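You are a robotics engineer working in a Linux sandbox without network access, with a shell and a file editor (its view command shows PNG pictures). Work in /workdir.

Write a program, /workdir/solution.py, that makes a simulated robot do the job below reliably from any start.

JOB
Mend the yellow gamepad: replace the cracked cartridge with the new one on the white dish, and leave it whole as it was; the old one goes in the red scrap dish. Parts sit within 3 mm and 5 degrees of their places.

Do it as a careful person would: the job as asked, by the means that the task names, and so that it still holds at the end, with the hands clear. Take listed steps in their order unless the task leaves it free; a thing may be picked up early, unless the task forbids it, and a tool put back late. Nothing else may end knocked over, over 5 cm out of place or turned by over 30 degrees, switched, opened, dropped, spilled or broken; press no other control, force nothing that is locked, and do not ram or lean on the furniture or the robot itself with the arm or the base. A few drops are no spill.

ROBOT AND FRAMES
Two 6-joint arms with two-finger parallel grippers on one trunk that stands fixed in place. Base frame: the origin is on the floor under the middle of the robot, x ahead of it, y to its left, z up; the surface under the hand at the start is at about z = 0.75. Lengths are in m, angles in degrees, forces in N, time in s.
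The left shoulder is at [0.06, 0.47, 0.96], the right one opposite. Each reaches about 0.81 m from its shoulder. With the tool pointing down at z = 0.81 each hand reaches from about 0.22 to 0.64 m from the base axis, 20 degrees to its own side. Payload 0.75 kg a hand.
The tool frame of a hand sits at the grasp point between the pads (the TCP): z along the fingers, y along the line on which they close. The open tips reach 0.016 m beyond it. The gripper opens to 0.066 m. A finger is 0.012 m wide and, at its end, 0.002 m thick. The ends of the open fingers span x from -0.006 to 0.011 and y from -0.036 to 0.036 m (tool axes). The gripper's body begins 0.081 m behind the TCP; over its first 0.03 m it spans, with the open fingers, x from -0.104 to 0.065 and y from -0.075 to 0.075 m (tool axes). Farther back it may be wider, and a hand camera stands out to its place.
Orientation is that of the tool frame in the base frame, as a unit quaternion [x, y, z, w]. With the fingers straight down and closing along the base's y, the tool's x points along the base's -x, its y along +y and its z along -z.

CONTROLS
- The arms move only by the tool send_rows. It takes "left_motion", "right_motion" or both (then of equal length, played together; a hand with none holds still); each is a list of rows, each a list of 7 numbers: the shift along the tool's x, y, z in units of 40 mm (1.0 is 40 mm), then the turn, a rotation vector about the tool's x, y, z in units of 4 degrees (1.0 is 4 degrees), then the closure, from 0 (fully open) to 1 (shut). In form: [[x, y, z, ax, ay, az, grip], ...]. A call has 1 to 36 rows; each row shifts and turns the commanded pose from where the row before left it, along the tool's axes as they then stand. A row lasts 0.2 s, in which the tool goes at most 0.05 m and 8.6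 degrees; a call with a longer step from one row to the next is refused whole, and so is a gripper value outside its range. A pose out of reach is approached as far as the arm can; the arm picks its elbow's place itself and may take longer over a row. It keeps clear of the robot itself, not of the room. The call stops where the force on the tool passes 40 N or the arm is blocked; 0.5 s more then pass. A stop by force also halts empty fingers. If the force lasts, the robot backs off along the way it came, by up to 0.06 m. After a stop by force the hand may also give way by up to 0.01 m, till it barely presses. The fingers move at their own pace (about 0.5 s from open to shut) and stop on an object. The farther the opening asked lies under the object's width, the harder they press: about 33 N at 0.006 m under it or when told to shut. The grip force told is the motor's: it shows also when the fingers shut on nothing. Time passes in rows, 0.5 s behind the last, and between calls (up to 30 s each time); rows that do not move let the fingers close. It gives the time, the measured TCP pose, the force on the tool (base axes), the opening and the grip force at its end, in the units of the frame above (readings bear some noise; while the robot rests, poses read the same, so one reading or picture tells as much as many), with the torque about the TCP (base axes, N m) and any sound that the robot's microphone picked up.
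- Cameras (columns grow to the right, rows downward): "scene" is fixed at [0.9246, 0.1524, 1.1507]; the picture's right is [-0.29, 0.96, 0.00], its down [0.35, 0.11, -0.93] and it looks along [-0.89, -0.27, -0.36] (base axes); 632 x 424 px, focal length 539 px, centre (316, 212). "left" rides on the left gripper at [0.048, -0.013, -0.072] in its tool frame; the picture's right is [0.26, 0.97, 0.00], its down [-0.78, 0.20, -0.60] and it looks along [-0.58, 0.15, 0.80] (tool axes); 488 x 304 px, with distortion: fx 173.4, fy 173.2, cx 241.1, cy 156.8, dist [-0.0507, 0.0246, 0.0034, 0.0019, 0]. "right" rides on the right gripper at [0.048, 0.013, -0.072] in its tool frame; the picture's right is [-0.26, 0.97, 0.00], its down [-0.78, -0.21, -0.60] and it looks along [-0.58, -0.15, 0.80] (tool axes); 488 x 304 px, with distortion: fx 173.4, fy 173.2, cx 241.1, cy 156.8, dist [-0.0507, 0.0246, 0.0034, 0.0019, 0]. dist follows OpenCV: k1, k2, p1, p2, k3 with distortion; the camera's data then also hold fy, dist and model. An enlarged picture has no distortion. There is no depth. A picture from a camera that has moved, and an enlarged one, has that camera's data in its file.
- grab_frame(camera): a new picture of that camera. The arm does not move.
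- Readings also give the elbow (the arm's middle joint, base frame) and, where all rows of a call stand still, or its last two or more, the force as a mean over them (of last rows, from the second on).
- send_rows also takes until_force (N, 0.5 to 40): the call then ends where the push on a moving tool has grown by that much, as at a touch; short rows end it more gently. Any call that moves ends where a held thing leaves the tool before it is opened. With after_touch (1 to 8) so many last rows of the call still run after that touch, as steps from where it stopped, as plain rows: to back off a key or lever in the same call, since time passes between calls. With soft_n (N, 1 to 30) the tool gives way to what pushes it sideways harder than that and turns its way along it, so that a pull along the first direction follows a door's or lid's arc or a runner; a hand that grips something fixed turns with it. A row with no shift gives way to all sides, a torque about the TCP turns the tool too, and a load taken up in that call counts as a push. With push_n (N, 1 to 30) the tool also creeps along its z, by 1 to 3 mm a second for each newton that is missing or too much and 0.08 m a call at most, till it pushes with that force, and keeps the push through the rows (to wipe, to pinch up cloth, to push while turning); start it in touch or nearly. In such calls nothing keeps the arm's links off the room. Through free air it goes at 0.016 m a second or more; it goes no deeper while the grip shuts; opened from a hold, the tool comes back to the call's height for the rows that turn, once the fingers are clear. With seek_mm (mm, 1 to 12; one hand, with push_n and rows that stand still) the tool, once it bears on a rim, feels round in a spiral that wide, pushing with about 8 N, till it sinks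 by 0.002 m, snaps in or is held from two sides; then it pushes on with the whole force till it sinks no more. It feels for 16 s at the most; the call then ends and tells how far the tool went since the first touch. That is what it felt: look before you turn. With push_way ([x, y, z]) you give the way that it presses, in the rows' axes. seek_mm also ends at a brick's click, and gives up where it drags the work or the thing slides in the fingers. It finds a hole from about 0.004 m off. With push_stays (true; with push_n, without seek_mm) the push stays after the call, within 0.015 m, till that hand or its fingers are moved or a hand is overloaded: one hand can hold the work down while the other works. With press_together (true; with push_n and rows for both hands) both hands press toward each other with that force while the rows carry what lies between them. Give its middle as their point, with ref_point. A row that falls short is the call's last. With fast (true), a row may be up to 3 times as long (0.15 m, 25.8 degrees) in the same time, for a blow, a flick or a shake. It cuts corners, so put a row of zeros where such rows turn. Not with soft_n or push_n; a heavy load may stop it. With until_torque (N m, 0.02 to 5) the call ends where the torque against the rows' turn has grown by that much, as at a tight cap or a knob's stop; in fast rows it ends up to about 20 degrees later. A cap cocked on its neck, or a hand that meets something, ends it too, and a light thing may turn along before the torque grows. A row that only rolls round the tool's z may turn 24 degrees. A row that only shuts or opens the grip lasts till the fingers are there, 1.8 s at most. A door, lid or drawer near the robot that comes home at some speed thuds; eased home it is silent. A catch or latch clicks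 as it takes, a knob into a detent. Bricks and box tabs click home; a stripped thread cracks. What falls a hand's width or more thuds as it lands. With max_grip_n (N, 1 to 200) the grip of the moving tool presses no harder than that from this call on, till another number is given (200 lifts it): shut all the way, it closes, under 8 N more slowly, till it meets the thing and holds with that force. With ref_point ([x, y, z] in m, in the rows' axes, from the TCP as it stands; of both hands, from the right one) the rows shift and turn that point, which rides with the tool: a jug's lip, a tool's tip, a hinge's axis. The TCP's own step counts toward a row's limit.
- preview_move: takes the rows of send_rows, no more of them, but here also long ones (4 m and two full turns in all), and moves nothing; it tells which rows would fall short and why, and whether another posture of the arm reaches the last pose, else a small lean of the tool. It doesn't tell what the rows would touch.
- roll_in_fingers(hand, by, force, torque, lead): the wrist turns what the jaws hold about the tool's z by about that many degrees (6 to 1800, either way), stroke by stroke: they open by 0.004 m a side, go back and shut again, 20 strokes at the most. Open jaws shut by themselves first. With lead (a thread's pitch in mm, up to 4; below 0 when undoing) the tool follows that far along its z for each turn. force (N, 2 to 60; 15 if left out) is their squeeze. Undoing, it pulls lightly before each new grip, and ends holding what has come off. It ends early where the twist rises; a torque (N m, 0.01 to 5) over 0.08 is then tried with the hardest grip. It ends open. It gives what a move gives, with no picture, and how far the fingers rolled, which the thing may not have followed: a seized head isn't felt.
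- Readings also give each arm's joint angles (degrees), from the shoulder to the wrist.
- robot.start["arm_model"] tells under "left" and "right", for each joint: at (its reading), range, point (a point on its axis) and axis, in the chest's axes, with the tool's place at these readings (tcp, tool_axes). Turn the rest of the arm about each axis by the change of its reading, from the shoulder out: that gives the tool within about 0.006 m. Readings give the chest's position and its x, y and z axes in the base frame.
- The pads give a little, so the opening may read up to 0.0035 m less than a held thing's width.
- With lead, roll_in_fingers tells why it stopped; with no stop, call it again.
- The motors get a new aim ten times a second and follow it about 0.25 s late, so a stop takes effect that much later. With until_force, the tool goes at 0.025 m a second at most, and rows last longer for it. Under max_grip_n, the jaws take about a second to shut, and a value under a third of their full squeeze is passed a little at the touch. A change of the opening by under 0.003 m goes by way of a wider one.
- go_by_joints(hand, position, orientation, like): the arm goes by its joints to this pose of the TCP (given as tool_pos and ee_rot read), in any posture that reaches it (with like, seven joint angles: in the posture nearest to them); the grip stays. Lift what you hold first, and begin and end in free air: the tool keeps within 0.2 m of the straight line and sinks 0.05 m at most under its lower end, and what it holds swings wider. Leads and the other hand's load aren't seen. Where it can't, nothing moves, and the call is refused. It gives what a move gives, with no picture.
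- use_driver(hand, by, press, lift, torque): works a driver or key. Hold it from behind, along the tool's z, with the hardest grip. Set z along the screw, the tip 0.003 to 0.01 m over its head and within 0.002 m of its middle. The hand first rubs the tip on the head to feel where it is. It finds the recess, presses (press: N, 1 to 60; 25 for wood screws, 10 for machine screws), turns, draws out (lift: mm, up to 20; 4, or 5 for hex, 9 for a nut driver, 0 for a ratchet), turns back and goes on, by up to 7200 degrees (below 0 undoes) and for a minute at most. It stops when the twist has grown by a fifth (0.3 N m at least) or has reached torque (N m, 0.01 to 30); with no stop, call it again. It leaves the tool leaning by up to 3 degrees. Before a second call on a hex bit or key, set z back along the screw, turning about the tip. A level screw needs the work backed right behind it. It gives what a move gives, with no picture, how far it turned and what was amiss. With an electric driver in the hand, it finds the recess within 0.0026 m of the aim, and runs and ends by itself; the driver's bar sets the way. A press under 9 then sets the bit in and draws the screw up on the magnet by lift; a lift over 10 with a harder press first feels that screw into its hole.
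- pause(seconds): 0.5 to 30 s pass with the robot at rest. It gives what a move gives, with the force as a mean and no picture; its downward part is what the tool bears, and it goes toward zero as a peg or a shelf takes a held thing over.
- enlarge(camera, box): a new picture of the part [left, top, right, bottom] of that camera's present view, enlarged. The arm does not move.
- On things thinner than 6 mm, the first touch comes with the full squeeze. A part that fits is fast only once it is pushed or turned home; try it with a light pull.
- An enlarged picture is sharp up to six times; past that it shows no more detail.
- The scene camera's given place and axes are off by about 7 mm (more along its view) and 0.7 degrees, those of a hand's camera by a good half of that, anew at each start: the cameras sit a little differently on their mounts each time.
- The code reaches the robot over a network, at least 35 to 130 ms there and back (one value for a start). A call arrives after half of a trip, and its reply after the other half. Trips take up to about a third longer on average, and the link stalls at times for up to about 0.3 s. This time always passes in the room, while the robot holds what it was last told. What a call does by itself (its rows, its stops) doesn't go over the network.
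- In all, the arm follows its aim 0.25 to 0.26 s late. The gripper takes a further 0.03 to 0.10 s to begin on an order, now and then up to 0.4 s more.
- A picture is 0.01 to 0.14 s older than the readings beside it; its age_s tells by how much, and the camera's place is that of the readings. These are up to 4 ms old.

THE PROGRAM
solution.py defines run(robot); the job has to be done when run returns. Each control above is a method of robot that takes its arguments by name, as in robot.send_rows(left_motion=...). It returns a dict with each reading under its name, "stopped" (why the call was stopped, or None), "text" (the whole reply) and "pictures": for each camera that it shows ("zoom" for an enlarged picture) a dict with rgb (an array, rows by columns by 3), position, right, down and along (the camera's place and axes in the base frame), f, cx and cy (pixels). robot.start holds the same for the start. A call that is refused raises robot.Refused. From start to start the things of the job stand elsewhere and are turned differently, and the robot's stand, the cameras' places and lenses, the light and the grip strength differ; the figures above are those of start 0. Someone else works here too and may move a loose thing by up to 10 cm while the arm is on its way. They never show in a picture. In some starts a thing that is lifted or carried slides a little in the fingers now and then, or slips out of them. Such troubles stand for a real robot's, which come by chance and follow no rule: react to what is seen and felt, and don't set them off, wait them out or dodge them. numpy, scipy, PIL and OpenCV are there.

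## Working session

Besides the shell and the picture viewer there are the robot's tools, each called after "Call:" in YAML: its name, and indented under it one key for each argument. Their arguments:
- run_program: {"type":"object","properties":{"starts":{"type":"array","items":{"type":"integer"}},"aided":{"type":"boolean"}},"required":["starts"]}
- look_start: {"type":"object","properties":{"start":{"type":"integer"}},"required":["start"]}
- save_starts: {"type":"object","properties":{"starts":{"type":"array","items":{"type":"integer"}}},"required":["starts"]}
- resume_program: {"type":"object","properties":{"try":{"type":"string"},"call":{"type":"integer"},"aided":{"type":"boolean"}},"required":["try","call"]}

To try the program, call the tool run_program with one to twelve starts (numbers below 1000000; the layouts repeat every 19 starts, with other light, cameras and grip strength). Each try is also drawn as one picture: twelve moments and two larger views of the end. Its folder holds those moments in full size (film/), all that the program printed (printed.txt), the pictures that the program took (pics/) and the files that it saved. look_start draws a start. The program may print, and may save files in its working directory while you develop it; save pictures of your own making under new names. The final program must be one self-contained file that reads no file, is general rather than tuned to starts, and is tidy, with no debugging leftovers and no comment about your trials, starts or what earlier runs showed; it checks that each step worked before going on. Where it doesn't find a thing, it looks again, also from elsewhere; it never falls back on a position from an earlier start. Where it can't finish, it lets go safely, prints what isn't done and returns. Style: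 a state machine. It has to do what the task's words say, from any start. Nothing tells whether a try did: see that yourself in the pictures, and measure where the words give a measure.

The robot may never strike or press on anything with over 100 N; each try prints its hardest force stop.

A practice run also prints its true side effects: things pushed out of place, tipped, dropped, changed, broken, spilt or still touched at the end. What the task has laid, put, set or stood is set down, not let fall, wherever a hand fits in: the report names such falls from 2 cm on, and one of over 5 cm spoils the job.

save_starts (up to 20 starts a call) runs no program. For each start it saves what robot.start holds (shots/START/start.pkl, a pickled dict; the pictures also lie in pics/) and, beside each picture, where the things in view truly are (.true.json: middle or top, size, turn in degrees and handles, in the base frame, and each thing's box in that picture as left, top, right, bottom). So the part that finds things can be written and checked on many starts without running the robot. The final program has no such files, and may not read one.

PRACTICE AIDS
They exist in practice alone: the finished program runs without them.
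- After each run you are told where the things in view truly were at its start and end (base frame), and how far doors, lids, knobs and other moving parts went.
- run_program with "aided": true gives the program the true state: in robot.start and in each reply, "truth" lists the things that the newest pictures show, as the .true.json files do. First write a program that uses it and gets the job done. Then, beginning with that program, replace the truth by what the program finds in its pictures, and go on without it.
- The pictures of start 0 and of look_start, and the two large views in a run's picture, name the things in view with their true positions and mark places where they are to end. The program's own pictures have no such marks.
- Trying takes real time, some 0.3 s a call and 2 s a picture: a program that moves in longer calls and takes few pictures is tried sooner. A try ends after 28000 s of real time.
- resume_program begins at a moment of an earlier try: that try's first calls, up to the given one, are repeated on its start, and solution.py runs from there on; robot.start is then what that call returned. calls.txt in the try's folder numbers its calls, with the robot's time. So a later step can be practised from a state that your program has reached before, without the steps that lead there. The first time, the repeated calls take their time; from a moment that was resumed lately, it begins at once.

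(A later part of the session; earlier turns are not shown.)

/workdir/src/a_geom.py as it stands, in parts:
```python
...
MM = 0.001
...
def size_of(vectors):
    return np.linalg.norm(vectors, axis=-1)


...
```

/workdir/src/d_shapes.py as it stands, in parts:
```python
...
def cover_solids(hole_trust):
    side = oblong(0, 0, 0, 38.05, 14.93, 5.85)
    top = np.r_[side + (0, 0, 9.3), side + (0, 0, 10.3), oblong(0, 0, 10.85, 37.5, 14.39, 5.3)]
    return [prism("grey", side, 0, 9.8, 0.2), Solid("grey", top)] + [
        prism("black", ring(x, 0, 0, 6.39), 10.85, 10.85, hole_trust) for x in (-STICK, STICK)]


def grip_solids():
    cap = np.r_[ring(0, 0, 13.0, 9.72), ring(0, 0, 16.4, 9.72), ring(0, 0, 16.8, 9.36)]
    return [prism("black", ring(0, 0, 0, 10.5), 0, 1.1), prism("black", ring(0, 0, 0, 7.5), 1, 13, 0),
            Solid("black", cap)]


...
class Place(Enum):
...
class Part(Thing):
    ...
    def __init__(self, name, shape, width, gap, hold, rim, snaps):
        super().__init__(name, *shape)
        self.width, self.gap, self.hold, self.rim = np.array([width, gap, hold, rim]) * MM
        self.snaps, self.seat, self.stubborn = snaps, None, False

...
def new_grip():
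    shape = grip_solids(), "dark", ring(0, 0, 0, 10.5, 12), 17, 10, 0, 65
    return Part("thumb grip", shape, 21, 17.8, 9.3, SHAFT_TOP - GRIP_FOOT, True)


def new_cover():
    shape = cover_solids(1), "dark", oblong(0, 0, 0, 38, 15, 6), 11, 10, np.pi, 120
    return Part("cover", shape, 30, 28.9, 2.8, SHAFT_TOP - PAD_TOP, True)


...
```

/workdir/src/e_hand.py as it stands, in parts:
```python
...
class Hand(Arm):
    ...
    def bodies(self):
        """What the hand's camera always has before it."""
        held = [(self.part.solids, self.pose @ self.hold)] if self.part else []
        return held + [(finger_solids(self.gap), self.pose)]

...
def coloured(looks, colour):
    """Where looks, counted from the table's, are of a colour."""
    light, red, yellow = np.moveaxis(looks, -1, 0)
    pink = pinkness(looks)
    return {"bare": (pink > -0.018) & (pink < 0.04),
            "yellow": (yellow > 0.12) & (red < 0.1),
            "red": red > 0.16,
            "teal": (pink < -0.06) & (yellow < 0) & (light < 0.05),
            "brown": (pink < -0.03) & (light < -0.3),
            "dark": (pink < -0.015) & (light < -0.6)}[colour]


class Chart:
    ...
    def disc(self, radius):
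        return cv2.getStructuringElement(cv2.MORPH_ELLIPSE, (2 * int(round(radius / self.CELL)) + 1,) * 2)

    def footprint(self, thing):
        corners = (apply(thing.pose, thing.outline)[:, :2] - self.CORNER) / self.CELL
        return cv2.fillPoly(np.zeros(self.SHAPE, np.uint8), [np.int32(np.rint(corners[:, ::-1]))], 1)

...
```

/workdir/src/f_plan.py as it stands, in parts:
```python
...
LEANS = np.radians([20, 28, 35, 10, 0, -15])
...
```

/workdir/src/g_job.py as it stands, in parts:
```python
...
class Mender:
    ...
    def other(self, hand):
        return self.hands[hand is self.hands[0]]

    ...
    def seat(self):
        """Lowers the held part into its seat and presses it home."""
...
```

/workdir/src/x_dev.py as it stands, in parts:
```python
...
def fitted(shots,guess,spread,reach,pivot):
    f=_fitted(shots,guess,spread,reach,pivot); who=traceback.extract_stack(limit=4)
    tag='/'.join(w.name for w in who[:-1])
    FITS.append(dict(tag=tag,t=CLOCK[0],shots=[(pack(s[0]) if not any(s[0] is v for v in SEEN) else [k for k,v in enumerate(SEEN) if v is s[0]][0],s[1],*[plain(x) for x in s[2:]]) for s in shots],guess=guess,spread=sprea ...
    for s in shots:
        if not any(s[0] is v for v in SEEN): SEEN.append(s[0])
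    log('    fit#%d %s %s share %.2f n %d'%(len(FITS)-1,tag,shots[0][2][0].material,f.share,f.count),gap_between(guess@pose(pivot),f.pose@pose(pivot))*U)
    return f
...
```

```bash
cd /workdir && cat src/g_job.py
```

```text
# ---------------------------------------------------------------- the job

class State(Enum):
    SURVEY = auto()
    CHOOSE = auto()
    TAKE = auto()
    LAY = auto()
    SEAT = auto()
    DIAGNOSE = auto()
    INSPECT = auto()
    RECOVER = auto()
    GIVE_UP = auto()
    DONE = auto()


# Places of the left hand as (x, y, z, heading, lean); the right hand's are their mirror images.
REST = (0.38, 0.30, 1.04, -90, 45)
VIEWPOINTS = [REST, (0.32, 0.13, 1.06, 180, -9), (0.38, 0.13, 1.05, 180, -22), (0.38, 0.12, 1.02, -90, 30),
              (0.27, 0.22, 1.02, 180, 0), (0.46, 0.36, 0.98, -90, 30)]
FAR, NEAR = 24 * MM, 6 * MM        # how far from its supposed place a thing is looked for
MOST_TROUBLES, MOST_STEPS = 14, 150


class Mender:
    """The state machine: each state is a method that returns the next state."""

    def __init__(self, robot):
        self.robot, self.heard = robot, []
        self.hands = [Hand(robot, side, self.heard) for side in ("left", "right")]
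        self.chart = Chart()
        self.pad, self.dish, self.cover = new_pad(), new_dish(), new_cover().seated(0, PAD_TOP)
        self.grips = [new_grip().seated(x, GRIP_FOOT) for x in (STICK, -STICK)]
        self.old, self.new = new_cartridge("cracked cartridge", "brown"), new_cartridge("new cartridge", "teal")
        self.old.place = Place.PAD
        self.parts = [*self.grips, self.cover, self.old, self.new]
        self.hand = self.part = self.grasp = self.target = self.bound_for = self.helper = None
        self.troubles, self.unload = 0, False

    def run(self):
        states = {State.SURVEY: self.survey, State.CHOOSE: self.choose, State.TAKE: self.take, State.LAY: self.lay,
                  State.SEAT: self.seat, State.DIAGNOSE: self.diagnose, State.INSPECT: self.inspect,
                  State.RECOVER: self.recover}
        state = State.SURVEY
        for _ in range(MOST_STEPS):
            if state not in states:
                break
            try:
                state = states[state]()
            except Moved:
                state = State.CHOOSE
            except (Trouble, self.robot.Refused) as trouble:
                print("Trouble in %s: %s" % (state.name, trouble))
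                self.troubles += 1
                state = State.RECOVER if self.troubles < MOST_TROUBLES else State.GIVE_UP
        if state is not State.DONE:
            self.give_up()

    # ------------------------------------------------------------ what is known

    def steps_left(self):
        """Parts with the places that they still have to go to, in order."""
        if self.old.place is Place.DISH and self.new.place is Place.PAD:
            steps = [(part, Place.PAD) for part in (self.cover, *self.grips)]
        else:
            steps = [(part, Place.TABLE) for part in (*self.grips, self.cover)]
            steps += [(self.old, Place.DISH), (self.new, Place.PAD)]
        return [(part, place) for part, place in steps if part.place is not place]

    def pose_of(self, part):
        return self.pad.pose @ part.seat if part.place is Place.PAD else part.pose

    def loose_things(self, *but):
        things = [self.pad, self.dish, *(part for part in self.parts if part.place is Place.TABLE)]
        return [thing for thing in things if thing.pose is not None and thing not in but]

    def tops(self, *but):
        self.pad.height = (SHAFT_TOP + 7 * any(grip.place is Place.PAD for grip in self.grips)) * MM
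        return self.chart.tops(self.loose_things(*but))

    def dress_pad(self):
        """Gives the gamepad the shape that it has with the parts now on it."""
        solids = shell_solids()
        if self.cover.place is Place.PAD:
            solids += moved(cover_solids(0), 0, PAD_TOP)
        else:
            for x in (STICK, -STICK):
                changed = self.old.seat is not None and self.old.seat[0, 3] * x > 0
                inside = [part.colour for part in (self.old, self.new) if part.place is Place.PAD] if changed else ["teal"]
                shape = cartridge_solids(inside[0], PAD_TOP - SOCKET_FLOOR) if inside else socket_solids()
                solids += moved(shape, x, SOCKET_FLOOR)
        for grip in self.grips:
            if grip.place is Place.PAD:
                solids += moved(grip.solids, grip.seat[0, 3] / MM, GRIP_FOOT)
        self.pad.solids = solids

    def now_at(self, part, place):
        part.place = place
        self.dress_pad()

    def other(self, hand):
        return self.hands[hand is self.hands[0]]

    def is_fast(self, before):
        """Whether the part in work is snapped in, by the last sound that it made."""
        for sound in reversed(self.heard):
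            if "snap" in sound or "pop" in sound:
                return "snap" in sound
        return before

    # ------------------------------------------------------------ seeing

    def fit_thing(self, hand, thing, view, guess, reach):
        """The fit of a thing that stands about at a pose, or None if it doesn't show there."""
        rough = reach > NEAR
        if thing is self.pad:
            spread = [0.02] * 3 + [0.07] * 3 if rough else [0.01] * 3 + [0.03] * 3
        else:
            spread = [0.02, 0.02, 0.005, 0.012, 0.012, 0.3 if thing.period else 0.001]
        behind = [(self.dish.solids, self.dish.pose)] if thing.place is Place.DISH else []
        fit = fitted([(view, hand.camera, thing.solids, behind, hand.bodies())], guess, spread, reach, thing.middle)
        return fit if fit.share > 0.55 and fit.count > 40 else None

    def search(self, hand, thing, view):
        """Looks for a thing in a wide picture, then closely at the likeliest places; its pose, or None."""
        allowed = self.chart.places[..., 0] < 0.7
        if thing.pose is not None:
            allowed &= size_of(self.chart.places - thing.pose[:2, 3]) < 0.2
        for known in self.loose_things(thing):
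            if known.colour == thing.colour or (known is self.pad and thing is not self.dish):
                allowed &= cv2.dilate(self.chart.footprint(known), self.chart.disc(10 * MM)) == 0
        for guess in self.chart.likely_poses(view, hand.camera, hand.bodies(), thing, allowed):
            if thing.pose is not None:
                turn = wrapped(yaw_of(guess) - yaw_of(thing.pose), thing.period) if thing.period else 0
                guess = flat_pose(*guess[:3, 3], yaw_of(thing.pose) + turn)
            close = hand.close_up(apply(guess, thing.middle), thing.span + 2 * FAR)
            turns = {2 * np.pi: [0, -12, 12], 0: [0]}.get(thing.period, [0, -15, 15, -30, 30, 45])
            best = None
            for turn in turns:
                fit = self.fit_thing(hand, thing, close, guess @ flat_pose(0, 0, 0, turn * DEG), FAR)
                if fit and (best is None or fit.share > best.share):
                    best = fit
                if best and best.share > 0.8:
                    break
            if best:
                return best.pose
        return None

    def look(self, hand, thing, reach):
        """Measures where a thing stands, and corrects the hand's readings by it; searches if it has gone."""
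        view = hand.close_up(apply(thing.pose, thing.middle), thing.span + 2 * reach)
        fit = self.fit_thing(hand, thing, view, thing.pose, reach)
        if fit is None and reach < FAR:
            fit = self.fit_thing(hand, thing, view, thing.pose, FAR)
        finder, seen = hand, fit and fit.pose
        for eye in (hand, self.other(hand)):
            if seen is None:
                finder, seen = eye, self.search(eye, thing, eye.picture())
        if seen is None:
            raise Trouble("the %s is not in sight" % thing.name)
        level = finder.levelled(seen, thing.pose)
        change = gap_between(thing.pose, level)
        stayed = finder is hand and size_of(change[:3]) < reach and size_of(change[3:]) < 12 * DEG
        if thing is not self.pad or not stayed:
            thing.pose = level
        finder.anchor(seen, thing.pose)
        if not stayed:
            raise Moved()
        return view

    def look_at_held(self, hand, view=None):
        """Measures how a part lies in the fingers."""
        part = hand.part
        if abs(hand.gap - part.gap) > 3 * MM:
            raise Trouble("the %s is not well in the fingers" % part.name)
        if view is None:
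            view = hand.close_up(apply(hand.pose @ hand.hold, part.middle), part.span)
        behind = [(thing.solids, inverse(hand.pose) @ thing.pose) for thing in (self.dish, self.pad)]
        shot = view, hand.mount, part.solids, behind, [(finger_solids(hand.gap), np.eye(4))]
        for reach in (4 * MM, 12 * MM):
            fit = fitted([shot], hand.hold, [0.004, 0.0003, 0.004, 0.005, 0.06, 0.005], reach, part.middle)
            if fit.share > 0.5 and fit.count > 25:
                hand.hold = fit.pose
                return
        raise Trouble("the %s does not show in the fingers" % part.name)

    def sits_well(self, hand, part, view):
        """Whether a picture shows a part in its seat."""
        seat = self.pad.pose @ part.seat
        under = shell_solids() + (moved(cover_solids(0), 0, PAD_TOP) if part in self.grips else [])
        solids = part.solids if part.snaps else cartridge_solids(part.colour, PAD_TOP - SOCKET_FLOOR)
        ahead = [(grip.solids, self.pose_of(grip)) for grip in self.grips if part is self.cover and grip.place is Place.PAD]
        shot = view, hand.camera, solids, [(under, self.pad.pose)], ahead + hand.bodies()
        fit = fitted([shot], seat, [0.001, 0.001, 0.004, 0.03, 0.03, 0.02], 3 * MM, part.middle)
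        off = gap_between(seat @ pose(part.middle), fit.pose @ pose(part.middle))
        return fit.share > 0.45 and size_of(off[:3]) < 2.2 * MM and size_of(off[3:]) < 4 * DEG

    # ------------------------------------------------------------ moving

    def travel(self, hand, goal):
        """Goes to a pose, rising as much as it takes to pass over everything."""
        if not hand.aligned:
            hand.align()
        poses = hand.route(goal)
        points = np.einsum("nij,pj->npi", poses[:, :3, :3], hand.points()) + poses[:, None, :3, 3]
        need = (self.chart.at(self.tops(), points) - points[..., 2]).max(1) + (12 if hand.part else 20) * MM
        apart = np.abs(np.subtract.outer(*[np.arange(len(poses))] * 2))
        poses[:, 2, 3] += np.maximum(need - 8 * MM * np.maximum(apart - 2, 0), 0).max(1)
        hand.follow([*poses, goal], 0.12 if hand.part else 0.22)

    def go_to(self, hand, place):
        x, y, z, heading, lean = place
        mirror = 1 if hand.side == "left" else -1
        goal = pose((x, y * mirror, z), tool_axes(heading * mirror * DEG, lean * DEG))
        if np.abs(gap_between(hand.pose, goal) / np.repeat([0.03, 0.15], 3)).max() > 1:
            if hand.pose[2, 3] < TABLE_Z + 0.1:
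                hand.move(raised(hand.pose, 0.04), 0.12)
            self.travel(hand, goal)

    def withdraw(self, hand):
        self.go_to(hand, REST)
        if hand.closure > 0:
            hand.open_to(FULL_GAP)

    def let_go(self, hand, part):
        """Opens round a part and rises clear of it."""
        hand.relax()
        hand.open_to(part.width + 12 * MM)
        hand.part = None
        hand.move(raised(hand.pose, 0.04), 0.05, free=False)

    def hold_pad_down(self):
        """The other hand presses its closed fingers on the gamepad, beside the cover and clear of the buttons."""
        hand, press = self.other(self.hand), self.helper
        hand.open_to(0)
        self.travel(hand, raised(self.pad.pose @ press, 0.05))
        self.look(hand, self.pad, FAR)
        hand.move(raised(self.pad.pose @ press, 0.02))
        self.look(hand, self.pad, NEAR)
        hand.touch_down(self.pad.pose @ press)
        hand.move(raised(hand.pose, -4 * MM), 0.02, free=False)

    def hover_over_pad(self):
        """Brings a hand to where it has a good close view of the gamepad."""
        tops, options = self.tops(self.pad), []
        for hand in self.hands:
            for turn in np.arange(0, 360, 30) * DEG:
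                for lean in LEANS:
                    goal = self.pad.pose @ pose(UP * 0.085, tool_axes(turn, lean))
                    cost = strain(hand, goal, hand_points(FULL_GAP), self.chart, tops) + (hand is not self.hand)
                    options.append((cost + abs(lean - 25 * DEG) * 4 + abs(np.sin(turn)), (hand, goal), [(hand, goal)]))
        choice = cheapest(options)
        if choice is None:
            raise Trouble("the gamepad is out of reach")
        self.hand, goal = choice
        self.withdraw(self.other(self.hand))
        self.travel(self.hand, goal)
        self.hand.open_to(FULL_GAP)
        self.look(self.hand, self.pad, FAR)
        return self.look(self.hand, self.pad, NEAR)

    # ------------------------------------------------------------ planning

    def targets(self, part, start, place):
        """The poses that a part may be given at a place, and what speaks against each."""
        if place is Place.TABLE:
            room = self.chart.room(self.loose_things(part))
            return parking_poses(part, yaw_of(start), self.pad.pose[:3, 3], self.chart, room)
        if place is Place.DISH:
            poses = [self.dish.pose @ flat_pose(0, 0, DISH_FLOOR * MM, turn) for turn in np.arange(0, 360, 15) * DEG]
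        else:
            turns = turns_of(part) if part.period else [0]
            poses = [self.pad.pose @ part.seat @ flat_pose(0, 0, 0, turn) for turn in turns]
        costs = np.abs(wrapped(yaw_of(np.array(poses)) - yaw_of(start))) / (90 * DEG)
        if part is self.cover:
            costs = np.array([0.0, 12.0])
        return np.array(poses), costs

    def helper_options(self, hand, turn):
        """Where the other hand may hold the gamepad down while this one works at such a turn: (cost, pose) or None."""
        helper, tops, side = self.other(hand), self.tops(self.pad), np.sign(np.cos(turn))
        options = []
        for swing in np.radians([0, 15, -15, 30, -30, 45, -45]):
            for lean in np.radians([40, 32]):
                press = pose((side * 0.05, -0.006, PAD_TOP * MM + 5 * MM * np.sin(lean)),
                             tool_axes(turn + np.pi + swing, lean))
                goal = self.pad.pose @ press
                cost = strain(helper, goal, hand_points(0), self.chart, tops) + (swing / 0.5) ** 2 + (lean < 35 * DEG)
                options.append((cost, (cost, press), [(helper, goal)]))
        return cheapest(options)

    def plan(self, part, place):
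        """The easiest hand, grasp, target and helper's place for moving a part, or None."""
        laden = part.place is Place.HAND
        start = self.hand.pose @ self.hand.hold if laden else self.pose_of(part)
        poses, costs = self.targets(part, start, place)
        if not len(poses):
            return None
        tops_here = self.tops(part, self.pad if part.place is Place.PAD else None)
        tops_there = self.tops(part, {Place.PAD: self.pad, Place.DISH: self.dish}.get(place))
        points = hand_points(part.width + 12 * MM)
        picks = [(0, self.hand, inverse(self.hand.hold), None)] if laden else []
        held_down = part.place is Place.PAD and (part is self.cover or part.stubborn)
        for hand in [] if laden else self.hands:
            for turn in (0, np.pi) if held_down else turns_of(part):
                extra, helper = (self.helper_options(hand, turn) or (np.inf, None)) if held_down else (0, None)
                for lean in LEANS[:3] if held_down else LEANS:
                    grasp = part.grasp(turn, lean)
                    cost = strain(hand, start @ grasp, points, self.chart, tops_here) + extra
                    cost += ((lean - LEANS[0]) / (15 * DEG)) ** 2 + np.random.rand() * min(self.troubles, 4)
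                    if part.place is Place.PAD:
                        cost += abs(np.sin(turn))
                    picks.append((cost, hand, grasp, helper))
        options = []
        for cost, hand, grasp, helper in picks:
            if cost < np.inf:
                totals = cost + costs + strain(hand, poses @ grasp, points, self.chart, tops_there)
                for k in np.argsort(totals)[:4]:
                    stops = [(hand, poses[k] @ grasp)] + ([] if laden else [(hand, start @ grasp)])
                    options.append((totals[k], (hand, grasp, poses[k], helper), stops))
        return cheapest(options)

    # ------------------------------------------------------------ states

    def survey(self):
        """Looks over the table with both hands, till all loose things are found."""
        self.dress_pad()
        chart, anchored, views = Chart(), [], 0
        missing = [self.dish, *(part for part in self.parts if part.place is Place.TABLE)]
        for hand in self.hands:
            self.withdraw(hand)
        for viewpoint in VIEWPOINTS:
            for hand in self.hands:
                self.go_to(hand, viewpoint)
                if hand.calibration < 0.7:
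                    hand.calibrate()
            pictures = {hand: hand.picture() for hand in self.hands if hand.calibration > 0.45}
            sightings = [(hand, self.search(hand, self.pad, view)) for hand, view in pictures.items()]
            sightings = [(hand, seen) for hand, seen in sightings if seen is not None]
            if sightings and not anchored:
                first, last = (hand.levelled(seen, ON_TABLE) for hand, seen in (sightings[0], sightings[-1]))
                self.pad.pose = stepped(first, gap_between(first, last) / 2)
            for hand, seen in sightings:
                hand.anchor(seen, self.pad.pose)
                anchored.append(hand)
            for hand in [hand for hand in self.hands if hand in anchored]:
                chart.add(pictures[hand], hand.camera, hand.bodies())
                views += 1
                for thing in list(missing):
                    seen = self.search(hand, thing, pictures[hand])
                    if seen is not None:
                        thing.pose = hand.levelled(seen, ON_TABLE)
                        missing.remove(thing)
            if views > 2 and not missing and len(pictures) == 2:
                chart.complete(self.loose_things())
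                self.chart = chart
                return State.CHOOSE
        raise Trouble("the %s is nowhere to be seen" % (missing[0] if anchored and missing else self.pad).name)

    def choose(self):
        """Picks the next step and plans it."""
        steps = self.steps_left()
        if not steps:
            return State.INSPECT
        self.part, self.bound_for = steps[0]
        held = self.hand and self.hand.part
        if held and (self.unload or held is not self.part):
            self.part, self.bound_for = held, Place.TABLE
        elif self.part is self.old and self.old.seat is None:
            return State.DIAGNOSE
        choice = self.plan(self.part, self.bound_for)
        if choice is None and self.bound_for is not Place.TABLE:
            self.bound_for = Place.TABLE
            choice = self.plan(self.part, self.bound_for)
        if choice is None:
            raise Trouble("no hand can move the %s" % self.part.name)
        self.hand, self.grasp, self.target, self.helper = choice
        self.withdraw(self.other(self.hand))
        if not held:
            return State.TAKE
        return State.SEAT if self.bound_for is Place.PAD else State.LAY

    def take(self):
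        """Grasps a part and lifts it clear."""
        hand, part = self.hand, self.part
        on_pad = part.place is Place.PAD
        carrier = self.pad if on_pad else part

        def aim(height):
            return raised(self.pose_of(part) @ self.grasp, height)

        self.travel(hand, aim(0.055))
        hand.open_to(part.width + 12 * MM)
        self.look(hand, carrier, FAR)
        if self.helper is not None:
            self.hold_pad_down()
        hand.move(aim(0.022))
        self.look(hand, carrier, 2 * NEAR)
        hand.settle(aim(0.018), 2 * MM)
        hand.move(aim(0), 0.04)
        self.look(hand, carrier, NEAR)
        hand.settle(aim(0), 0.9 * MM)
        self.heard.clear()
        hand.open_to(0)
        if abs(hand.gap - part.gap) > 2.5 * MM:
            raise Trouble("the fingers have missed the %s" % part.name)
        start = hand.pose
        if on_pad and part.snaps:
            self.pull(part, start)
        hand.part, hand.hold = part, inverse(self.grasp)
        self.now_at(part, Place.HAND)
        hand.move(raised(start, (part.rim if on_pad else 4 * MM) + 8 * MM), 0.03, free=False)
        self.withdraw(self.other(hand))
        self.look_at_held(hand)
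        return State.CHOOSE

    def pull(self, part, start):
        """Pulls a snapped part up till it pops; one that lifts the gamepad along is set back."""
        hand = self.hand
        for height in np.arange(3, 25, 3) * MM:
            hand.move(raised(start, height), 0.02, free=False)
            if not self.is_fast(True) and hand.pose[2, 3] - start[2, 3] > 3 * MM:
                return
            if self.is_fast(True) and hand.pose[2, 3] - start[2, 3] > (5 if self.helper is None else 9) * MM:
                break
        part.stubborn = True
        hand.move(start, 0.02, free=False)
        raise Trouble("the %s does not come off" % part.name)

    def lay(self):
        """Sets the held part down on the table or in the scrap dish."""
        hand, part = self.hand, self.part
        self.travel(hand, raised(self.target @ inverse(hand.hold), 0.03))
        if self.bound_for is Place.DISH:
            inside = inverse(self.dish.pose) @ self.target
            self.look(hand, self.dish, FAR)
            self.target = self.dish.pose @ inside
            hand.settle(raised(self.target @ inverse(hand.hold), 0.025), 3 * MM)
        self.look_at_held(hand)
        hand.touch_down(self.target @ inverse(hand.hold))
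        hand.anchor(hand.pose @ hand.hold, raised(hand.pose @ hand.hold, (self.target - hand.pose @ hand.hold)[2, 3]))
        part.pose = pose((hand.pose @ hand.hold)[:3, 3], self.target[:3, :3])
        self.now_at(part, self.bound_for)
        self.let_go(hand, part)
        self.look(hand, part, 2 * NEAR)
        unloaded, self.unload = self.unload, False
        return State.SURVEY if unloaded else State.CHOOSE

    def seat(self):
        """Lowers the held part into its seat and presses it home."""
        hand, part = self.hand, self.part
        seat = inverse(self.pad.pose) @ self.target

        def aim(height):
            return raised(self.pad.pose @ seat, height) @ inverse(hand.hold)

        def measure():
            """The part's offset from its seat."""
            self.look_at_held(hand, self.look(hand, self.pad, NEAR))
            return gap_between(self.pad.pose @ seat, hand.pose @ hand.hold)[:3]

        self.travel(hand, aim(part.rim + 0.02))
        self.look(hand, self.pad, FAR)
        self.heard.clear()
        for _ in range(4):
            for _ in range(5):
                hand.settle(aim(part.rim + 4 * MM), 0.6 * MM)
                if size_of(measure()[:2]) < 0.8 * MM:
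                    break
            hand.move(aim(part.rim - 4.5 * MM), 0.012, free=False)
            if self.is_fast(False) or measure()[2] < part.rim - 2.2 * MM:
                hand.move(aim(2.5 * MM), 0.015, free=False)
                if self.is_fast(False) or measure()[2] < 4 * MM:
                    break
            hand.move(raised(hand.pose, part.rim + 4 * MM - measure()[2]), 0.02, free=False)
        else:
            raise Trouble("the %s does not go in" % part.name)
        for depth in (2, 5, 8, 11) if part.snaps else (2,):
            if not self.is_fast(False):
                hand.move(aim(-depth * MM), 0.015, free=False)
        if part.snaps and not self.is_fast(False):
            raise Trouble("the %s does not snap in" % part.name)
        self.now_at(part, Place.PAD)
        self.let_go(hand, part)
        if not self.sits_well(hand, part, self.look(hand, self.pad, 2 * NEAR)):
            raise Trouble("the %s does not sit well" % part.name)
        return State.CHOOSE

    def diagnose(self):
        """Tells the cracked cartridge from the sound one by its scorched colour."""
        view = self.hover_over_pad()
        corners = np.array([(x, y, SOCKET_FLOOR + 14.3) for x in (-9, -8, 8, 9) for y in (-9, -8, 8, 9)])
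        redness = {}
        for x in (STICK, -STICK):
            spots = view.pixels(apply(inverse(self.hand.camera) @ self.pad.pose, (corners + (x, 0, 0)) * MM))
            redness[x] = np.median(sampled(view.looks, spots[None])[..., 1])
        if abs(redness[STICK] - redness[-STICK]) < 0.1:
            raise Trouble("the two cartridges look alike")
        self.new.seat = self.old.seated(max(redness, key=redness.get), SOCKET_FLOOR).seat
        self.dress_pad()
        return State.CHOOSE

    def inspect(self):
        """Checks that the gamepad is whole, and takes the hands away."""
        view = self.hover_over_pad()
        for part in (self.cover, *self.grips):
            if not self.sits_well(self.hand, part, view):
                raise Trouble("the %s does not sit well" % part.name)
        for hand in self.hands:
            self.withdraw(hand)
        return State.DONE

    def recover(self):
        """Frees the hands; a part that is still held is set down before the table is looked over again."""
        for hand in self.hands:
            part = hand.part
            if part and hand.gap < part.gap - 8 * MM:
                part.pose, hand.part = flat_pose(*hand.pose[:2, 3], TABLE_Z, yaw_of(hand.pose @ hand.hold)), None
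                self.now_at(part, Place.TABLE)
            if hand.pose[2, 3] < TABLE_Z + 0.08:
                hand.relax()
                if not hand.part and hand.gap > 5 * MM:
                    hand.open_to(max(hand.gap, self.part.width + 12 * MM))
                hand.move(raised(hand.pose, 0.03), 0.04, free=False)
        self.unload = bool(self.hand and self.hand.part)
        return State.CHOOSE if self.unload else State.SURVEY

    def give_up(self):
        """Sets down what is held, takes the hands away and tells what is left to do."""
        steps = self.steps_left()
        for action in (self.recover, lambda: self.unload and self.choose() and self.lay(),
                       *(lambda hand=hand: hand.part or self.withdraw(hand) for hand in self.hands)):
            try:
                action()
            except (Trouble, self.robot.Refused) as trouble:
                print("While giving up: %s" % trouble)
        left = ["%s to the %s" % (part.name, place.name.lower()) for part, place in steps] or ["the last check"]
        print("Not done: " + "; ".join(left) + ".")


def run(robot):
    Mender(robot).run()
```

```bash
cd /workdir && cat src/x_dev.py lib.sh mk.sh vw.py vf.py devfit.py
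```

```text
# ================================================================ dev only
import pickle, time, traceback
np.set_printoptions(precision=1,suppress=True,linewidth=200)
U=np.array([1e3,1e3,1e3,57.3,57.3,57.3]); LOG=[]; FITS=[]; WIDES=[]; CLOCK=[0]; TRUTH={}
def log(*a): LOG.append('%6.1f '%CLOCK[0]+' '.join(str(x) for x in a))
def pack(v): return {k:x for k,x in v.__dict__.items() if k!='looks'}|dict(rgb=v.rgb.astype(np.uint8))
_note=Arm.note
def note(self,reply):
    n=len(self.heard); _note(self,reply); CLOCK[0]=reply['time_s']
    if len(self.heard)>n: log('      HEARD',self.heard[n:])
    if reply.get('stopped'): log('      STOPPED',reply['stopped'],'gap',self.gap)
    for t in reply.get('truth') or []:
        if 'centre' in t: TRUTH[t['name']]=t
Arm.note=note
_follow=Arm.follow
def follow(self,poses,speed,free=True):
    p0=self.pose; _follow(self,poses,speed,free)
    log('    %s %s d'%(self.side[0],'go' if free else 'GO'),(poses[-1][:3,3]-p0[:3,3])*1000,'err',(self.pose[:3,3]-poses[-1][:3,3])*1000,'F',self.force,'gap %.1f'%(self.gap*1000))
Arm.follow=follow
_fitted=fitted
def fitted(shots,guess,spread,reach,pivot):
    f=_fitted(shots,guess,spread,reach,pivot); who=traceback.extract_stack(limit=4)
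    tag='/'.join(w.name for w in who[:-1])
    FITS.append(dict(tag=tag,t=CLOCK[0],shots=[(pack(s[0]) if not any(s[0] is v for v in SEEN) else [k for k,v in enumerate(SEEN) if v is s[0]][0],s[1],*[plain(x) for x in s[2:]]) for s in shots],guess=guess,spread=spread,reach=reach,pivot=pivot,pose=f.pose,share=f.share))
    for s in shots:
        if not any(s[0] is v for v in SEEN): SEEN.append(s[0])
    log('    fit#%d %s %s share %.2f n %d'%(len(FITS)-1,tag,shots[0][2][0].material,f.share,f.count),gap_between(guess@pose(pivot),f.pose@pose(pivot))*U)
    return f
SEEN=[]
def plain(x):
    if isinstance(x,Solid): return dict(x.__dict__,kind=type(x).__name__)
    if isinstance(x,(list,tuple)): return [plain(y) for y in x]
    return x
_lp=Chart.likely_poses
def lp(self,view,camera,ahead,thing,allowed,*a):
    P=_lp(self,view,camera,ahead,thing,allowed,*a); log('    likely',thing.name,[np.r_[p[:2,3]*1000,yaw_of(p)/DEG].round() for p in P])
    if not any(w['id']==id(view) for w in WIDES): WIDES.append(dict(id=id(view),view=pack(view),keep=view,camera=camera,ahead=plain(ahead),t=CLOCK[0]))
    WIDES[[w['id'] for w in WIDES].index(id(view))]['camera']=camera
    return P
Chart.likely_poses=lp
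def wrap(name):
    f=getattr(Mender,name)
    def g(self):
        t0=time.process_time()
        if name!='choose': log(name.upper(),getattr(self.part,'name',''),getattr(self.hand,'side',''))
        try: r=f(self)
        except Exception as e: log('  !!',type(e).__name__,e); raise
        if name=='choose' and r in (State.TAKE,State.LAY,State.SEAT):
            g_=self.grasp; log('CHOOSE',self.part.name,self.bound_for.name,self.hand.side,'turn %d lean %d'%(yaw_of(g_)/DEG,np.arcsin(g_[2,0])/DEG),'to',self.target[:3,3]*1000,'%d'%(yaw_of(self.target)/DEG),'helper' if self.helper is not None else '','cpu %.1f'%(time.process_time()-t0))
        if name=='survey':
            log('  found',[(t.name,np.r_[t.pose[:2,3]*1000,yaw_of(t.pose)/DEG].round()) for t in self.loose_things()],[round(h.calibration,2) for h in self.hands]); CHARTS.append(dict(votes=self.chart.votes,bare=self.chart.bare,tops=self.tops()))
            if STOP_AFTER_SURVEY: return State.DONE
        return r
    setattr(Mender,name,g)
MOST_TROUBLES=2; CHARTS=[]; STOP_AFTER_SURVEY=False
for _n in 'survey choose take lay seat diagnose inspect recover'.split(): wrap(_n)
def run(robot):
    try: Mender(robot).run()
    finally:
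        open('log.txt','w').write('\n'.join(LOG)+'\n')
        pickle.dump(dict(fits=FITS,wides=[{k:v for k,v in w.items() if k!='keep'} for w in WIDES],charts=CHARTS),open('log.pkl','wb'))
        print('t',CLOCK[0],'cpu %.0f'%time.process_time(),'fits',len(FITS))
#!/bin/bash
./mk.sh src/a_geom.py src/b_arm.py src/c_fit.py src/d_shapes.py src/e_hand.py src/f_plan.py src/g_job.py src/x_dev.py "$@"
#!/bin/bash
# usage: mk.sh part1 part2 ... -> solution.py
cat "$@" > solution.py
python -m py_compile solution.py && wc -l solution.py
from devfit import *
import sys
ims=[]
for d in sys.argv[1:]:
    L=pickle.load(open(glob.glob('runs/%s/log.pkl'%d)[0],'rb'))
    for w in L['wides']:
        im=bright(w['view']['rgb'],0.7,1); cv2.putText(im,'%s %.0f'%(d,w['t']),(2,14),0,0.5,(0,255,0),1); ims.append(im)
    for c in L['charts']:
        ims.append(np.ascontiguousarray(np.dstack([c['bare']*160,(c['tops']-0.75)*2900,(c['votes']>0)*120+(c['votes']<0)*255]).clip(0,255).astype(np.uint8)[::-1,::-1]))
save('tmp/a.png',ims,3)
from devfit import *
import sys
L=loadlog(sys.argv[1]); ims=[]; s=float(sys.argv[3]) if len(sys.argv)>3 else 1
for k in map(int,sys.argv[2].split(',')):
    f=L['fits'][k]; g=refit(f); im=draw(g,0,s) if g.sets else bright(f['shots'][0][0]['rgb'],0.6,s)
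    cv2.putText(im,'#%d t%.0f'%(k,f['t']),(4,34),0,0.5,(0,255,255),1); ims.append(im)
save('tmp/a.png',ims,int(1500//(488*s)))
from dev import *
for _f in ('a_geom','b_arm','c_fit','d_shapes','e_hand','f_plan','g_job'): exec(open('/workdir/src/%s.py'%_f).read())
def draw(fit,k=0,s=2,g=0.6):
    edges,camera,marks,found=fit.sets[k]
    im=bright(edges.view.rgb,g,s)
    o=sum(len(x[0].points) for x in fit.sets[:k]); good=fit.good[o:o+len(marks)]
    px=edges.view.pixels(apply(inverse(camera)@fit.pose,edges.points))
    dots(im,px[good],s,(0,255,0)); dots(im,px[~good],s,(255,0,0)); dots(im,marks[found&~good],s,(0,80,255))
    cv2.putText(im,'%.2f %d'%(fit.share,fit.count),(4,16),0,0.5,(255,255,255),1)
    return im
def unpack(d):
    v=View.__new__(View); v.__dict__.update(d); v.rgb=v.rgb.astype(np.float32); v.looks=looks_of(cv2.GaussianBlur(v.rgb,(0,0),0.8)); return v
def solids(p): 
    out=[]
    for d in p:
        K=Pillow if d['kind']=='Pillow' else Solid; s=K.__new__(K); s.__dict__.update(d); out.append(s)
    return out
def bodies(p): return [(solids(s),t) for s,t in p]
def loadlog(d):
    L=pickle.load(open(glob.glob('/workdir/runs/%s*/log.pkl'%d)[0],'rb')); seen=[]
    for f in L['fits']:
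        sh=[]
        for v,c,s,b,a in f['shots']:
            if isinstance(v,dict): seen.append(v)
            else: v=seen[v]
            sh.append((v,c,s,b,a))
        f['shots']=sh
    return L
def shots_of(f): return [(unpack(v),c,solids(s),bodies(b),bodies(a)) for v,c,s,b,a in f['shots']]
def refit(f): return fitted(shots_of(f),f['guess'],f['spread'],f['reach'],f['pivot'])
```

```bash
cd /workdir && python - <<'EOF'
import re
def sub(f,a,b):
    s=open(f).read(); assert s.count(a)==1,(f,a,s.count(a)); open(f,'w').write(s.replace(a,b))
sub('src/e_hand.py','''            "dark": (pink < -0.015) & (light < -0.6)}[colour]''','''            "grey": (pink < -0.015) & (light < -0.45),
            "black": light < -0.75}[colour]''')
sub('src/d_shapes.py','grip_solids(), "dark"','grip_solids(), "black"')
sub('src/d_shapes.py','cover_solids(1), "dark"','cover_solids(1), "grey"')
sub('src/d_shapes.py','self.snaps, self.seat, self.stubborn = snaps, None, False','self.snaps, self.seat = snaps, None')
g='src/g_job.py'
sub(g,'held_down = part.place is Place.PAD and (part is self.cover or part.stubborn)','held_down = part.place is Place.PAD and part.snaps')
sub(g,'''                for lean in LEANS[:3] if held_down else LEANS:
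''','''                close = helper is not None and abs(helper[0, 3] - part.seat[0, 3]) < 0.04
                for lean in LEANS[int(close):3] if held_down else LEANS:
''')
sub(g,'''> (5 if self.helper is None else 9) * MM:
                break
        part.stubborn = True
''','''> 9 * MM:
                break
''')
sub(g,'''        fit = fitted([(view, hand.camera, thing.solids, behind, hand.bodies())], guess, spread, reach, thing.middle)
        return fit if fit.share > 0.55 and fit.count > 40 else None''','''        other = self.other(hand)
        ahead = (other.bodies() if size_of((other.pose - guess)[:3, 3]) < 0.1 else []) + hand.bodies()
        fit = fitted([(view, hand.camera, thing.solids, behind, ahead)], guess, spread, reach, thing.middle)
        return fit if fit.share > 0.55 and fit.count > 20 else None''')
sub(g,'''            if known.colour == thing.colour or (known is self.pad and thing is not self.dish):
                allowed &= cv2.dilate(self.chart.footprint(known), self.chart.disc(10 * MM)) == 0''','''            if thing not in (self.pad, self.dish):
                allowed &= cv2.dilate(self.chart.footprint(known), self.chart.disc(10 * MM)) == 0''')
EOF
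./lib.sh
```

```text
1565 solution.py
```

Call:
run_program:
  starts: [3]

```text
start 3: the program ran to its end; ended at 503 s after 334 calls; force stops 0; side effects: none; picture: runs/032_start3/film.png
truly, at the start (base frame, m): yellow gamepad middle [0.328, -0.185, 0.765], turned -92.0 degrees; cartridge middle [0.44, -0.024, 0.764], turned -166.0 degrees; stick cover middle [0.333, -0.185, 0.781], turned -92.0 degrees; thumb grip middle [0.334, -0.163, 0.796], turned -92.0 degrees; thumb grip middle [0.333, -0.207, 0.796], turned -92.0 degrees; red scrap dish top [0.323, -0.026, 0.754], turned -81.0 degrees; red scrap dish middle [0.323, -0.026, 0.758], turned -81.0 degrees; white dish middle [0.448, -0.188, 0.754], turned -90.0 degrees; iron's power key middle [0.578, -0.334, 0.772], slid to -0.0 (shut 0.0, open 0.002); service card middle [0.519, -0.225, 0.79], turned -90.0 degrees; cordless soldering iron middle [0.578, -0.333, 0.762], turned -90.0 degrees; soldering tray middle [0.615, -0.34, 0.757], turned -90.0 degrees; kitchen scale middle [0.66, -0.08, 0.759], turned -90.0 degrees; green circuit board middle [0.642, -0.39, 0.756], turned -90.0 degrees
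truly, at the end (base frame, m): yellow gamepad middle [0.329, -0.19, 0.765], turned -92.0 degrees; cartridge middle [0.336, -0.168, 0.783], turned -92.0 degrees; cartridge middle [0.334, -0.212, 0.783], turned 178.0 degrees; stick cover middle [0.335, -0.19, 0.781], turned -92.0 degrees; thumb grip middle [0.334, -0.331, 0.758], turned -92.0 degrees; thumb grip middle [0.426, -0.09, 0.758], turned -117.0 degrees; cracked cartridge middle [0.325, -0.023, 0.768], turned -96.0 degrees; red scrap dish top [0.323, -0.026, 0.754], turned -81.0 degrees; service card middle [0.519, -0.225, 0.79], turned -90.0 degrees; white dish middle [0.448, -0.188, 0.754], turned -90.0 degrees; iron's power key middle [0.578, -0.334, 0.772], slid to -0.0 (shut 0.0, open 0.002); cordless soldering iron middle [0.578, -0.333, 0.762], turned -90.0 degrees; soldering tray middle [0.615, -0.34, 0.757], turned -90.0 degrees; kitchen scale tare button middle [0.574, -0.135, 0.769], slid to -0.0 (shut 0.0, open 0.002); green circuit board middle [0.642, -0.39, 0.756], turned -90.0 degrees; red scrap dish middle [0.323, -0.026, 0.758], turned -81.0 degrees
truly, parts that move: iron's power key slides from 0 (shut) to 2 (open) mm: -0 at the start, -0 to -0 on the way, -0 at the end; kitchen scale tare button slides from 0 (shut) to 2 (open) mm: -0 at the start, -0 to -0 on the way, -0 at the end
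Trouble in SEAT: the thumb grip does not show in the fingers
Trouble in SEAT: the thumb grip does not show in the fingers
Not done: thumb grip to the pad; thumb grip to the pad.
t 502.9 cpu 28 fits 96
```

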